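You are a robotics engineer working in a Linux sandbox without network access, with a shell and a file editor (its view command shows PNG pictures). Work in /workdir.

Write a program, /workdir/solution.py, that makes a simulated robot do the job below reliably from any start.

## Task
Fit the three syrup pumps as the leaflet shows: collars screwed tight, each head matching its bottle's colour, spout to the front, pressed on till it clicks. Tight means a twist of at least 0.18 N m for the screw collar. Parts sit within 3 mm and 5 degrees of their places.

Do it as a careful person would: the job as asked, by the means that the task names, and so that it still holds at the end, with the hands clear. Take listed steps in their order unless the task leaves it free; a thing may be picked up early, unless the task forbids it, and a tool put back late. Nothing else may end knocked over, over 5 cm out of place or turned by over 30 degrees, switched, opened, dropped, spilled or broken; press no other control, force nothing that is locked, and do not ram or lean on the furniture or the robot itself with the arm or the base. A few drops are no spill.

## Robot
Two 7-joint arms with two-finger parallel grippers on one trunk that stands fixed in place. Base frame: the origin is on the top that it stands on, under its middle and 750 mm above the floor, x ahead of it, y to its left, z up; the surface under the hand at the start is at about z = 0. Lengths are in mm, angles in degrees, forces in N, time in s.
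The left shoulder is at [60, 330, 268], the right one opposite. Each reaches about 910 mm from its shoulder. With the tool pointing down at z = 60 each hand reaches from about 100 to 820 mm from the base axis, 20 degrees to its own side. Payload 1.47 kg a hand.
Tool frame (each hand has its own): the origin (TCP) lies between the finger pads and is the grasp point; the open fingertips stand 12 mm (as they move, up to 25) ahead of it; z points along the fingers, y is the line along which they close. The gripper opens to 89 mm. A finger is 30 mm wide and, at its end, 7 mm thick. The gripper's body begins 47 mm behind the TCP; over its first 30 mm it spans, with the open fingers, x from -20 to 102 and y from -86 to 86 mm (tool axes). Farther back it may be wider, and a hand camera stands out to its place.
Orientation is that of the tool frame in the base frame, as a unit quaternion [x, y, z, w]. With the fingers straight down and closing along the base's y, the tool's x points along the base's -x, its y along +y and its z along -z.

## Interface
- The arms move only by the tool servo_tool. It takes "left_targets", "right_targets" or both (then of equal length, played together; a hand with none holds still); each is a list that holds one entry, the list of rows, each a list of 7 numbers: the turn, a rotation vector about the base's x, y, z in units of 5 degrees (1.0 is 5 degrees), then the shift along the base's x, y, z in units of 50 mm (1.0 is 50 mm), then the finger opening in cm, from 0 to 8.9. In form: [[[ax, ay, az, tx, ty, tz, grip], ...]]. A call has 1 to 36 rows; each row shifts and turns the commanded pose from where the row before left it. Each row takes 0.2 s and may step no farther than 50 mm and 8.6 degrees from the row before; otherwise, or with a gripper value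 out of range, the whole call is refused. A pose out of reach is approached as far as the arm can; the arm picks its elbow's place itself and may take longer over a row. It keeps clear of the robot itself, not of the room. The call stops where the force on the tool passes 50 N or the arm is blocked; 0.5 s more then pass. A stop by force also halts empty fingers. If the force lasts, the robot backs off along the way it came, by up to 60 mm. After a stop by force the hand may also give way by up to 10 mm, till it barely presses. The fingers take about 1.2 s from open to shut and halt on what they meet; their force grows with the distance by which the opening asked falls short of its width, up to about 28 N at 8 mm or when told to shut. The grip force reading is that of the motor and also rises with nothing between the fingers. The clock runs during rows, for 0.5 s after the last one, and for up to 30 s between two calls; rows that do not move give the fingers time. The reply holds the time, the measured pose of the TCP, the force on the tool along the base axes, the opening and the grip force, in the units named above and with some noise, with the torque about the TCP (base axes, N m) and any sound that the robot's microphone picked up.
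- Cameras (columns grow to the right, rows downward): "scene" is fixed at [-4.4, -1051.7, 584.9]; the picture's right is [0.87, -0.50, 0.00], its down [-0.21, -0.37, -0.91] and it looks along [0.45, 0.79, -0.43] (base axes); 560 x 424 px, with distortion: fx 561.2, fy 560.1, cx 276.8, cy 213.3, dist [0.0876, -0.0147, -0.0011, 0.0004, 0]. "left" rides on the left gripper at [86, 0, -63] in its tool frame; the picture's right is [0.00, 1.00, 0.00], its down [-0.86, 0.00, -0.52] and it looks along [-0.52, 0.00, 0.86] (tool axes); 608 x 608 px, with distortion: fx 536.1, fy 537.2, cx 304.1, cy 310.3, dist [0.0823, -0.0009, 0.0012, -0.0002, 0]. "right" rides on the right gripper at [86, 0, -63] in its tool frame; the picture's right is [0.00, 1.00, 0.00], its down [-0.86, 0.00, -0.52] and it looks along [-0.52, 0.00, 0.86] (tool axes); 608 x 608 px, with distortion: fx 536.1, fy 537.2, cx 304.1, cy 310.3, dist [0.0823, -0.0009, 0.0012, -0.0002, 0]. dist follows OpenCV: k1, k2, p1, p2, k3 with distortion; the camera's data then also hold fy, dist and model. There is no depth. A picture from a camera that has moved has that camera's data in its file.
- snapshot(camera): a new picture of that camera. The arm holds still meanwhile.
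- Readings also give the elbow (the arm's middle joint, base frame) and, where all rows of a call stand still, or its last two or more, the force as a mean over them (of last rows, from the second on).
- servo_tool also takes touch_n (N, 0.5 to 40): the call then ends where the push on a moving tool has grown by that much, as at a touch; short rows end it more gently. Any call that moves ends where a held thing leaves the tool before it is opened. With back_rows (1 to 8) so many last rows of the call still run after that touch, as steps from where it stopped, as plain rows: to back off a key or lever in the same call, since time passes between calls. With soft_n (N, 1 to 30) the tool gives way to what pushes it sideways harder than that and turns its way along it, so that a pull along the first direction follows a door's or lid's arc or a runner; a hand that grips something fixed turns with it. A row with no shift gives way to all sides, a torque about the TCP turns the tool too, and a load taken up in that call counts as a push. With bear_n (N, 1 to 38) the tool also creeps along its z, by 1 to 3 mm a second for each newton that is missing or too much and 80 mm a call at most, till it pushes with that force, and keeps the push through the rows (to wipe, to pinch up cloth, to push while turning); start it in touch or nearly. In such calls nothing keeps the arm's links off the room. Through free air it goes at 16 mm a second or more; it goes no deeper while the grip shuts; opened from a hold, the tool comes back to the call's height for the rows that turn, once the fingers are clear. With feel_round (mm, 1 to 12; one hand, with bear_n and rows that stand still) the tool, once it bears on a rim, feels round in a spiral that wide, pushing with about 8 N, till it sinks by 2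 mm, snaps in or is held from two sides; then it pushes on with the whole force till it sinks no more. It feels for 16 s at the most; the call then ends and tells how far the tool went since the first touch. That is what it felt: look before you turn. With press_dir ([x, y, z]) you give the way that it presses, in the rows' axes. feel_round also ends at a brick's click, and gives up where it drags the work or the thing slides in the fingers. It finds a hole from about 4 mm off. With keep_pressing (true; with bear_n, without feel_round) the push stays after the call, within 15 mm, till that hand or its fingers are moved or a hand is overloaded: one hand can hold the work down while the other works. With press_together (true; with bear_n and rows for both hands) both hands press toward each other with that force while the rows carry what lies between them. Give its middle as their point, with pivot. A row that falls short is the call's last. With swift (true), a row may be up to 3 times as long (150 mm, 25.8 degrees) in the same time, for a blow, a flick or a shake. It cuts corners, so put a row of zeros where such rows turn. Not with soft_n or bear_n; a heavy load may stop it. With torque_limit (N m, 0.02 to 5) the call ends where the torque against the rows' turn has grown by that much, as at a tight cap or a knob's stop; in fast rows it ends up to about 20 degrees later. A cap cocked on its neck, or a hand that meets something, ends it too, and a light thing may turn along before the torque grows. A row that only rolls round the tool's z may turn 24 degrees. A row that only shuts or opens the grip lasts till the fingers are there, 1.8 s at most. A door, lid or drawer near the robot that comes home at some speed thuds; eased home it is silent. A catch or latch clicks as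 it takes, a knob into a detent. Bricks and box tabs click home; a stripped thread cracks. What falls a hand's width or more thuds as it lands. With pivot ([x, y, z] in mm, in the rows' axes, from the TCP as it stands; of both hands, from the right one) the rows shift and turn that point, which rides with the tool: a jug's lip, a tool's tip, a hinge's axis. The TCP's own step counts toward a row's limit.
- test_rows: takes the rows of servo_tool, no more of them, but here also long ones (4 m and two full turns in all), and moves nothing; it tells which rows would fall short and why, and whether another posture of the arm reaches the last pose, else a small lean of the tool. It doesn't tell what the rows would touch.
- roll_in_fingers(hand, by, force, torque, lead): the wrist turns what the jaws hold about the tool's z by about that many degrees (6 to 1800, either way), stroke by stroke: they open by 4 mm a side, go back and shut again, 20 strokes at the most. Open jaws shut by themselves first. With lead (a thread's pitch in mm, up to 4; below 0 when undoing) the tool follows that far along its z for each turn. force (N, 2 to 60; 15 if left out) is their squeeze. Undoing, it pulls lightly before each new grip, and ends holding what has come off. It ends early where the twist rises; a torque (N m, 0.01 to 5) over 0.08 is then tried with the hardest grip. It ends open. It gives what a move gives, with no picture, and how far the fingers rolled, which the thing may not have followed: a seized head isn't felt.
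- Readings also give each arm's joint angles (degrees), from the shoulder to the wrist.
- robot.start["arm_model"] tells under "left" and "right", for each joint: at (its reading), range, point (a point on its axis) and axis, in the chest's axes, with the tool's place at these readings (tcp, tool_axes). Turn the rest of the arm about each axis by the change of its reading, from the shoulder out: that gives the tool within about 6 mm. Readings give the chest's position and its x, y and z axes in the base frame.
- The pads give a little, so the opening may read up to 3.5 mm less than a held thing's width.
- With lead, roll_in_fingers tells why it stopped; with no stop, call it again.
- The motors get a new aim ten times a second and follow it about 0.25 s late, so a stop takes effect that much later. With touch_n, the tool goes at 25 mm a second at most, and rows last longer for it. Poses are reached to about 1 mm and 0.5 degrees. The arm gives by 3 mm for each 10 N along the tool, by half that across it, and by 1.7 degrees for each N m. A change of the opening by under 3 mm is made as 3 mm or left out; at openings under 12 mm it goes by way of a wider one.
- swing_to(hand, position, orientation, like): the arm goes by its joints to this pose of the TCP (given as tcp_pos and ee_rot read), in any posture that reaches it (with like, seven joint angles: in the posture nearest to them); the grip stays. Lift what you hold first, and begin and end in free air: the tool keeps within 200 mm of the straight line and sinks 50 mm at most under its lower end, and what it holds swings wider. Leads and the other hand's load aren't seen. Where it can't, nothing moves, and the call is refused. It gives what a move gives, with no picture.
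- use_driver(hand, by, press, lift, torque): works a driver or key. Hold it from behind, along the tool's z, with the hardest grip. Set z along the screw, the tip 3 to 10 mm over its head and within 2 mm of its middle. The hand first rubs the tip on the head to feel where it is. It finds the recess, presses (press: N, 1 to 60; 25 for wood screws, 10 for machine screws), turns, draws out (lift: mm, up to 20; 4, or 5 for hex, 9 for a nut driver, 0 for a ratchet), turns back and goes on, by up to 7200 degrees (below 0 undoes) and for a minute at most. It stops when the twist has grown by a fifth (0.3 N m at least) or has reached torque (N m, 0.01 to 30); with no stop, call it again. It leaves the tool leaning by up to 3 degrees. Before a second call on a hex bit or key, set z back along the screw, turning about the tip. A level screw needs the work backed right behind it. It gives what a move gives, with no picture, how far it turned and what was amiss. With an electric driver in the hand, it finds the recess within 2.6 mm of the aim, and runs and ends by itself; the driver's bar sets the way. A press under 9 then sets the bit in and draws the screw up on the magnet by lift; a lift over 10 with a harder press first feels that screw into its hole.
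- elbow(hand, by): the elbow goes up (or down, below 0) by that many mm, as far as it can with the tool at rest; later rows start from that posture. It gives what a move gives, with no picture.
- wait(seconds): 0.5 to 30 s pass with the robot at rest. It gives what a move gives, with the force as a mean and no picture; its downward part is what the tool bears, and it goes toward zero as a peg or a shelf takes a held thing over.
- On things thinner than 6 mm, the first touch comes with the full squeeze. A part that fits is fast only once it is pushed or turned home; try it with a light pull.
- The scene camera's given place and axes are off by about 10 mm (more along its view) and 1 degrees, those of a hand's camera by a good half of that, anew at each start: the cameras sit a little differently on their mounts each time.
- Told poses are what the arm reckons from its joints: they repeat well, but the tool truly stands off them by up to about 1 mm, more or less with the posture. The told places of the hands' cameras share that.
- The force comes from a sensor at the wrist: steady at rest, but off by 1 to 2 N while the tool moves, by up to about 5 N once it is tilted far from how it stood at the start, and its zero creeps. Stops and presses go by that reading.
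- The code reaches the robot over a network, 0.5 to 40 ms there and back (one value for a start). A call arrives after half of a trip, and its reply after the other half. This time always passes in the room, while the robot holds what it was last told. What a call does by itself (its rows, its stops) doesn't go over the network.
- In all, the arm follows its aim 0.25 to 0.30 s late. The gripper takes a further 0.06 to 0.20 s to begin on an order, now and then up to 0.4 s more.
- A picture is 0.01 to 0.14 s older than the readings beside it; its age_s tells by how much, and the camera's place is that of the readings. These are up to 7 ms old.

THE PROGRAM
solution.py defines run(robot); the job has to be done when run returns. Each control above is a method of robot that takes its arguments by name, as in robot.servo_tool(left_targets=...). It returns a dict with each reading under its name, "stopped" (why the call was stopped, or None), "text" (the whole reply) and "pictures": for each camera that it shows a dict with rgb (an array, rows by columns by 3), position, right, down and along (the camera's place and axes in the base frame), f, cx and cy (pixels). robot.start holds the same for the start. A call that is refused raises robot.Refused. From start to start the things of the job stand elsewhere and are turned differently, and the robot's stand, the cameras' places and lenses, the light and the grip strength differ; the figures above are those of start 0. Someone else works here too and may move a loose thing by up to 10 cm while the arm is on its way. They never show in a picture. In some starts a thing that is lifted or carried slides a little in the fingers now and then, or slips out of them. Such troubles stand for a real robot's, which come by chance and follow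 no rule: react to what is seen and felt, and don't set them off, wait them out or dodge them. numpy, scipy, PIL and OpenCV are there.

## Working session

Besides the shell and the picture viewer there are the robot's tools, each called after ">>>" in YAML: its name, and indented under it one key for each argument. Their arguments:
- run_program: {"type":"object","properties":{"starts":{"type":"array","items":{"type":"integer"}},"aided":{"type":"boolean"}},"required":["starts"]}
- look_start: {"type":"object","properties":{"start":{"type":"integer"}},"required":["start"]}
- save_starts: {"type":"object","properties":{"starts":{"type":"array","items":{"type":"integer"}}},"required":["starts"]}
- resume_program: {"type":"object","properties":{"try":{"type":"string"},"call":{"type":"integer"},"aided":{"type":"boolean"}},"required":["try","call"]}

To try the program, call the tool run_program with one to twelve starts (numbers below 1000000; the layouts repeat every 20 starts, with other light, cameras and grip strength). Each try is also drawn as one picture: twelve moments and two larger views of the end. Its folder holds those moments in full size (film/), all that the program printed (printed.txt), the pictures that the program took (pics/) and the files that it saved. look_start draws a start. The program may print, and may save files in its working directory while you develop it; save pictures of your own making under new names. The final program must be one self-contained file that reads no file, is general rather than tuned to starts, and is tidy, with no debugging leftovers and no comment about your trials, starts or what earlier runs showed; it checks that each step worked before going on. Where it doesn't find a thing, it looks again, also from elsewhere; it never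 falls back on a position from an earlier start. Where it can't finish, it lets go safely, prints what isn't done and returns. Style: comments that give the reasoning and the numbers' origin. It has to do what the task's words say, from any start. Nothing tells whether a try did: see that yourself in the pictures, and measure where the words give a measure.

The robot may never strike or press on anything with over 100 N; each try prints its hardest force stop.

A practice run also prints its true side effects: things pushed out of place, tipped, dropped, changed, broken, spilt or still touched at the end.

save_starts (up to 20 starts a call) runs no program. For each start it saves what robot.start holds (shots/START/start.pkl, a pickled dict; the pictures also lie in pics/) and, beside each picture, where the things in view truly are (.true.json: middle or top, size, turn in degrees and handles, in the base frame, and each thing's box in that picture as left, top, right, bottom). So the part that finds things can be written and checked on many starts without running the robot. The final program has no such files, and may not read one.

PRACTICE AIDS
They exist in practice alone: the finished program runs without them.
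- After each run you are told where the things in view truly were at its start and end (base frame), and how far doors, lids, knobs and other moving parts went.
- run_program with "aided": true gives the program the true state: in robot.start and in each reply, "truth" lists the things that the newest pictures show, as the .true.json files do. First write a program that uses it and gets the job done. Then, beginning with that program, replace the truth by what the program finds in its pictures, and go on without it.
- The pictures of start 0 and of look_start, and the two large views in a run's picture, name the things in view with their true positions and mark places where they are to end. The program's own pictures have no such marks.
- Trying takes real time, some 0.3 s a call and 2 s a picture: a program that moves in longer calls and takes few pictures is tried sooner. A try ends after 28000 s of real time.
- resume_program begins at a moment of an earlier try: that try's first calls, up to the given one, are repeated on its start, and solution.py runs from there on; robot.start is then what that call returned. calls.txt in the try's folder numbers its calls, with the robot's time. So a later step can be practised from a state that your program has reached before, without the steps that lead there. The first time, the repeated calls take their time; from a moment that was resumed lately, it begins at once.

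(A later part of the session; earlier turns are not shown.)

View /workdir/dev/m330.png

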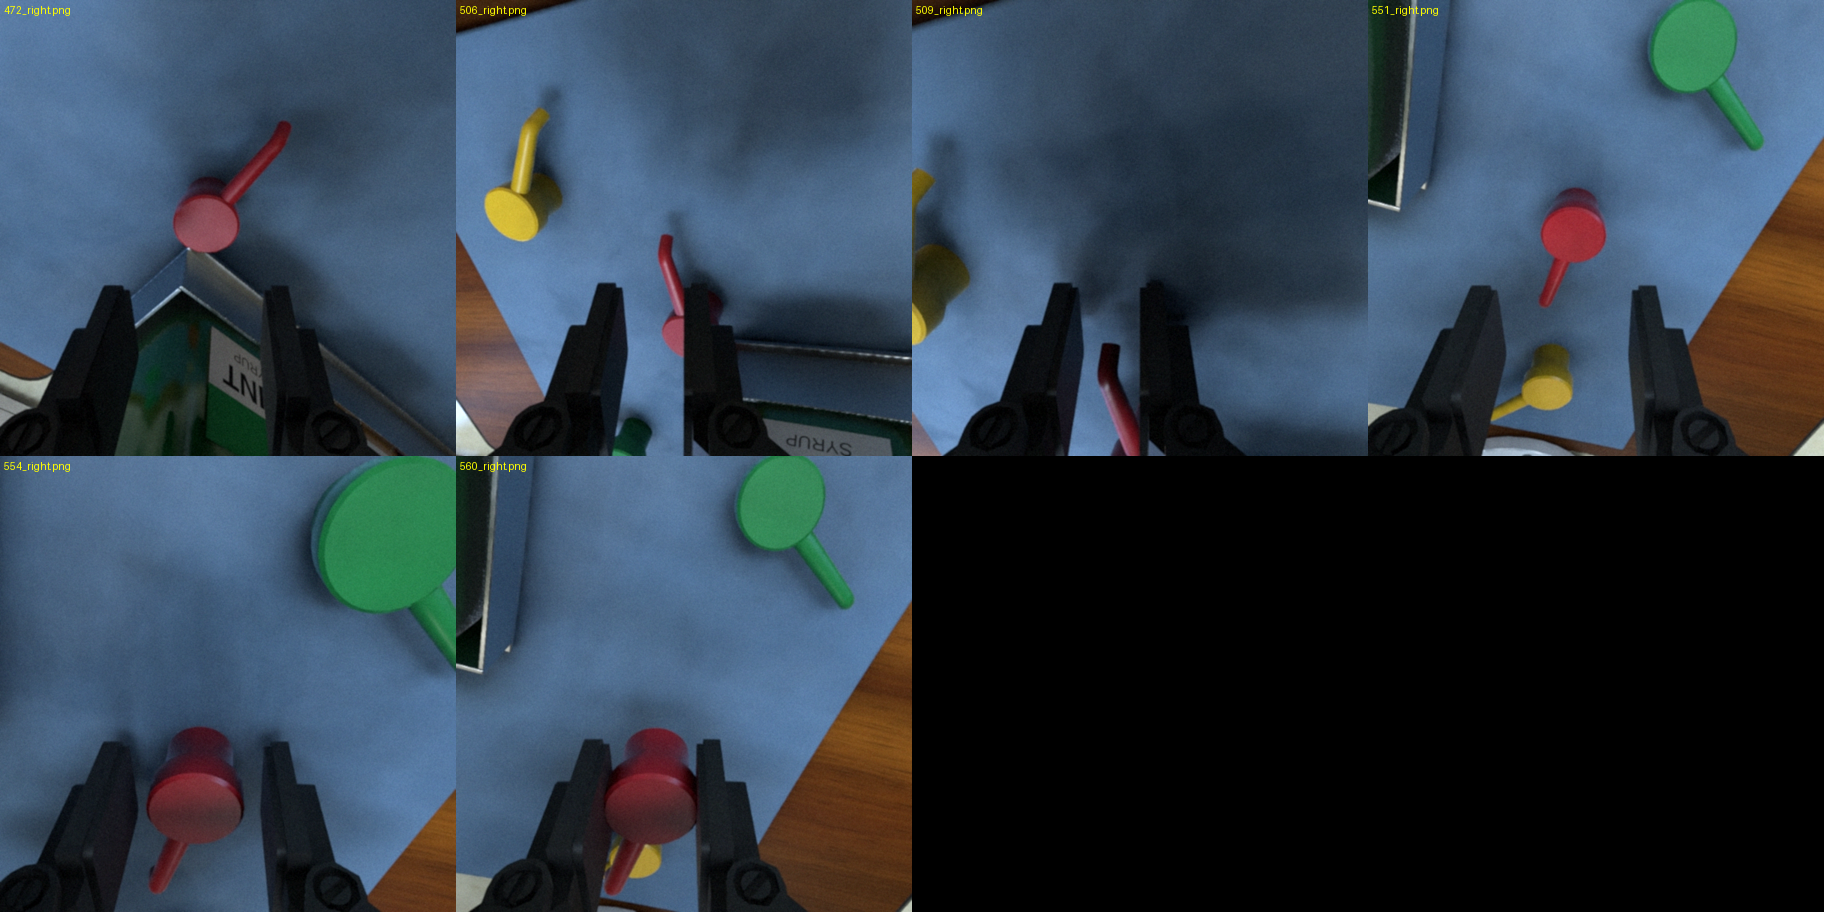

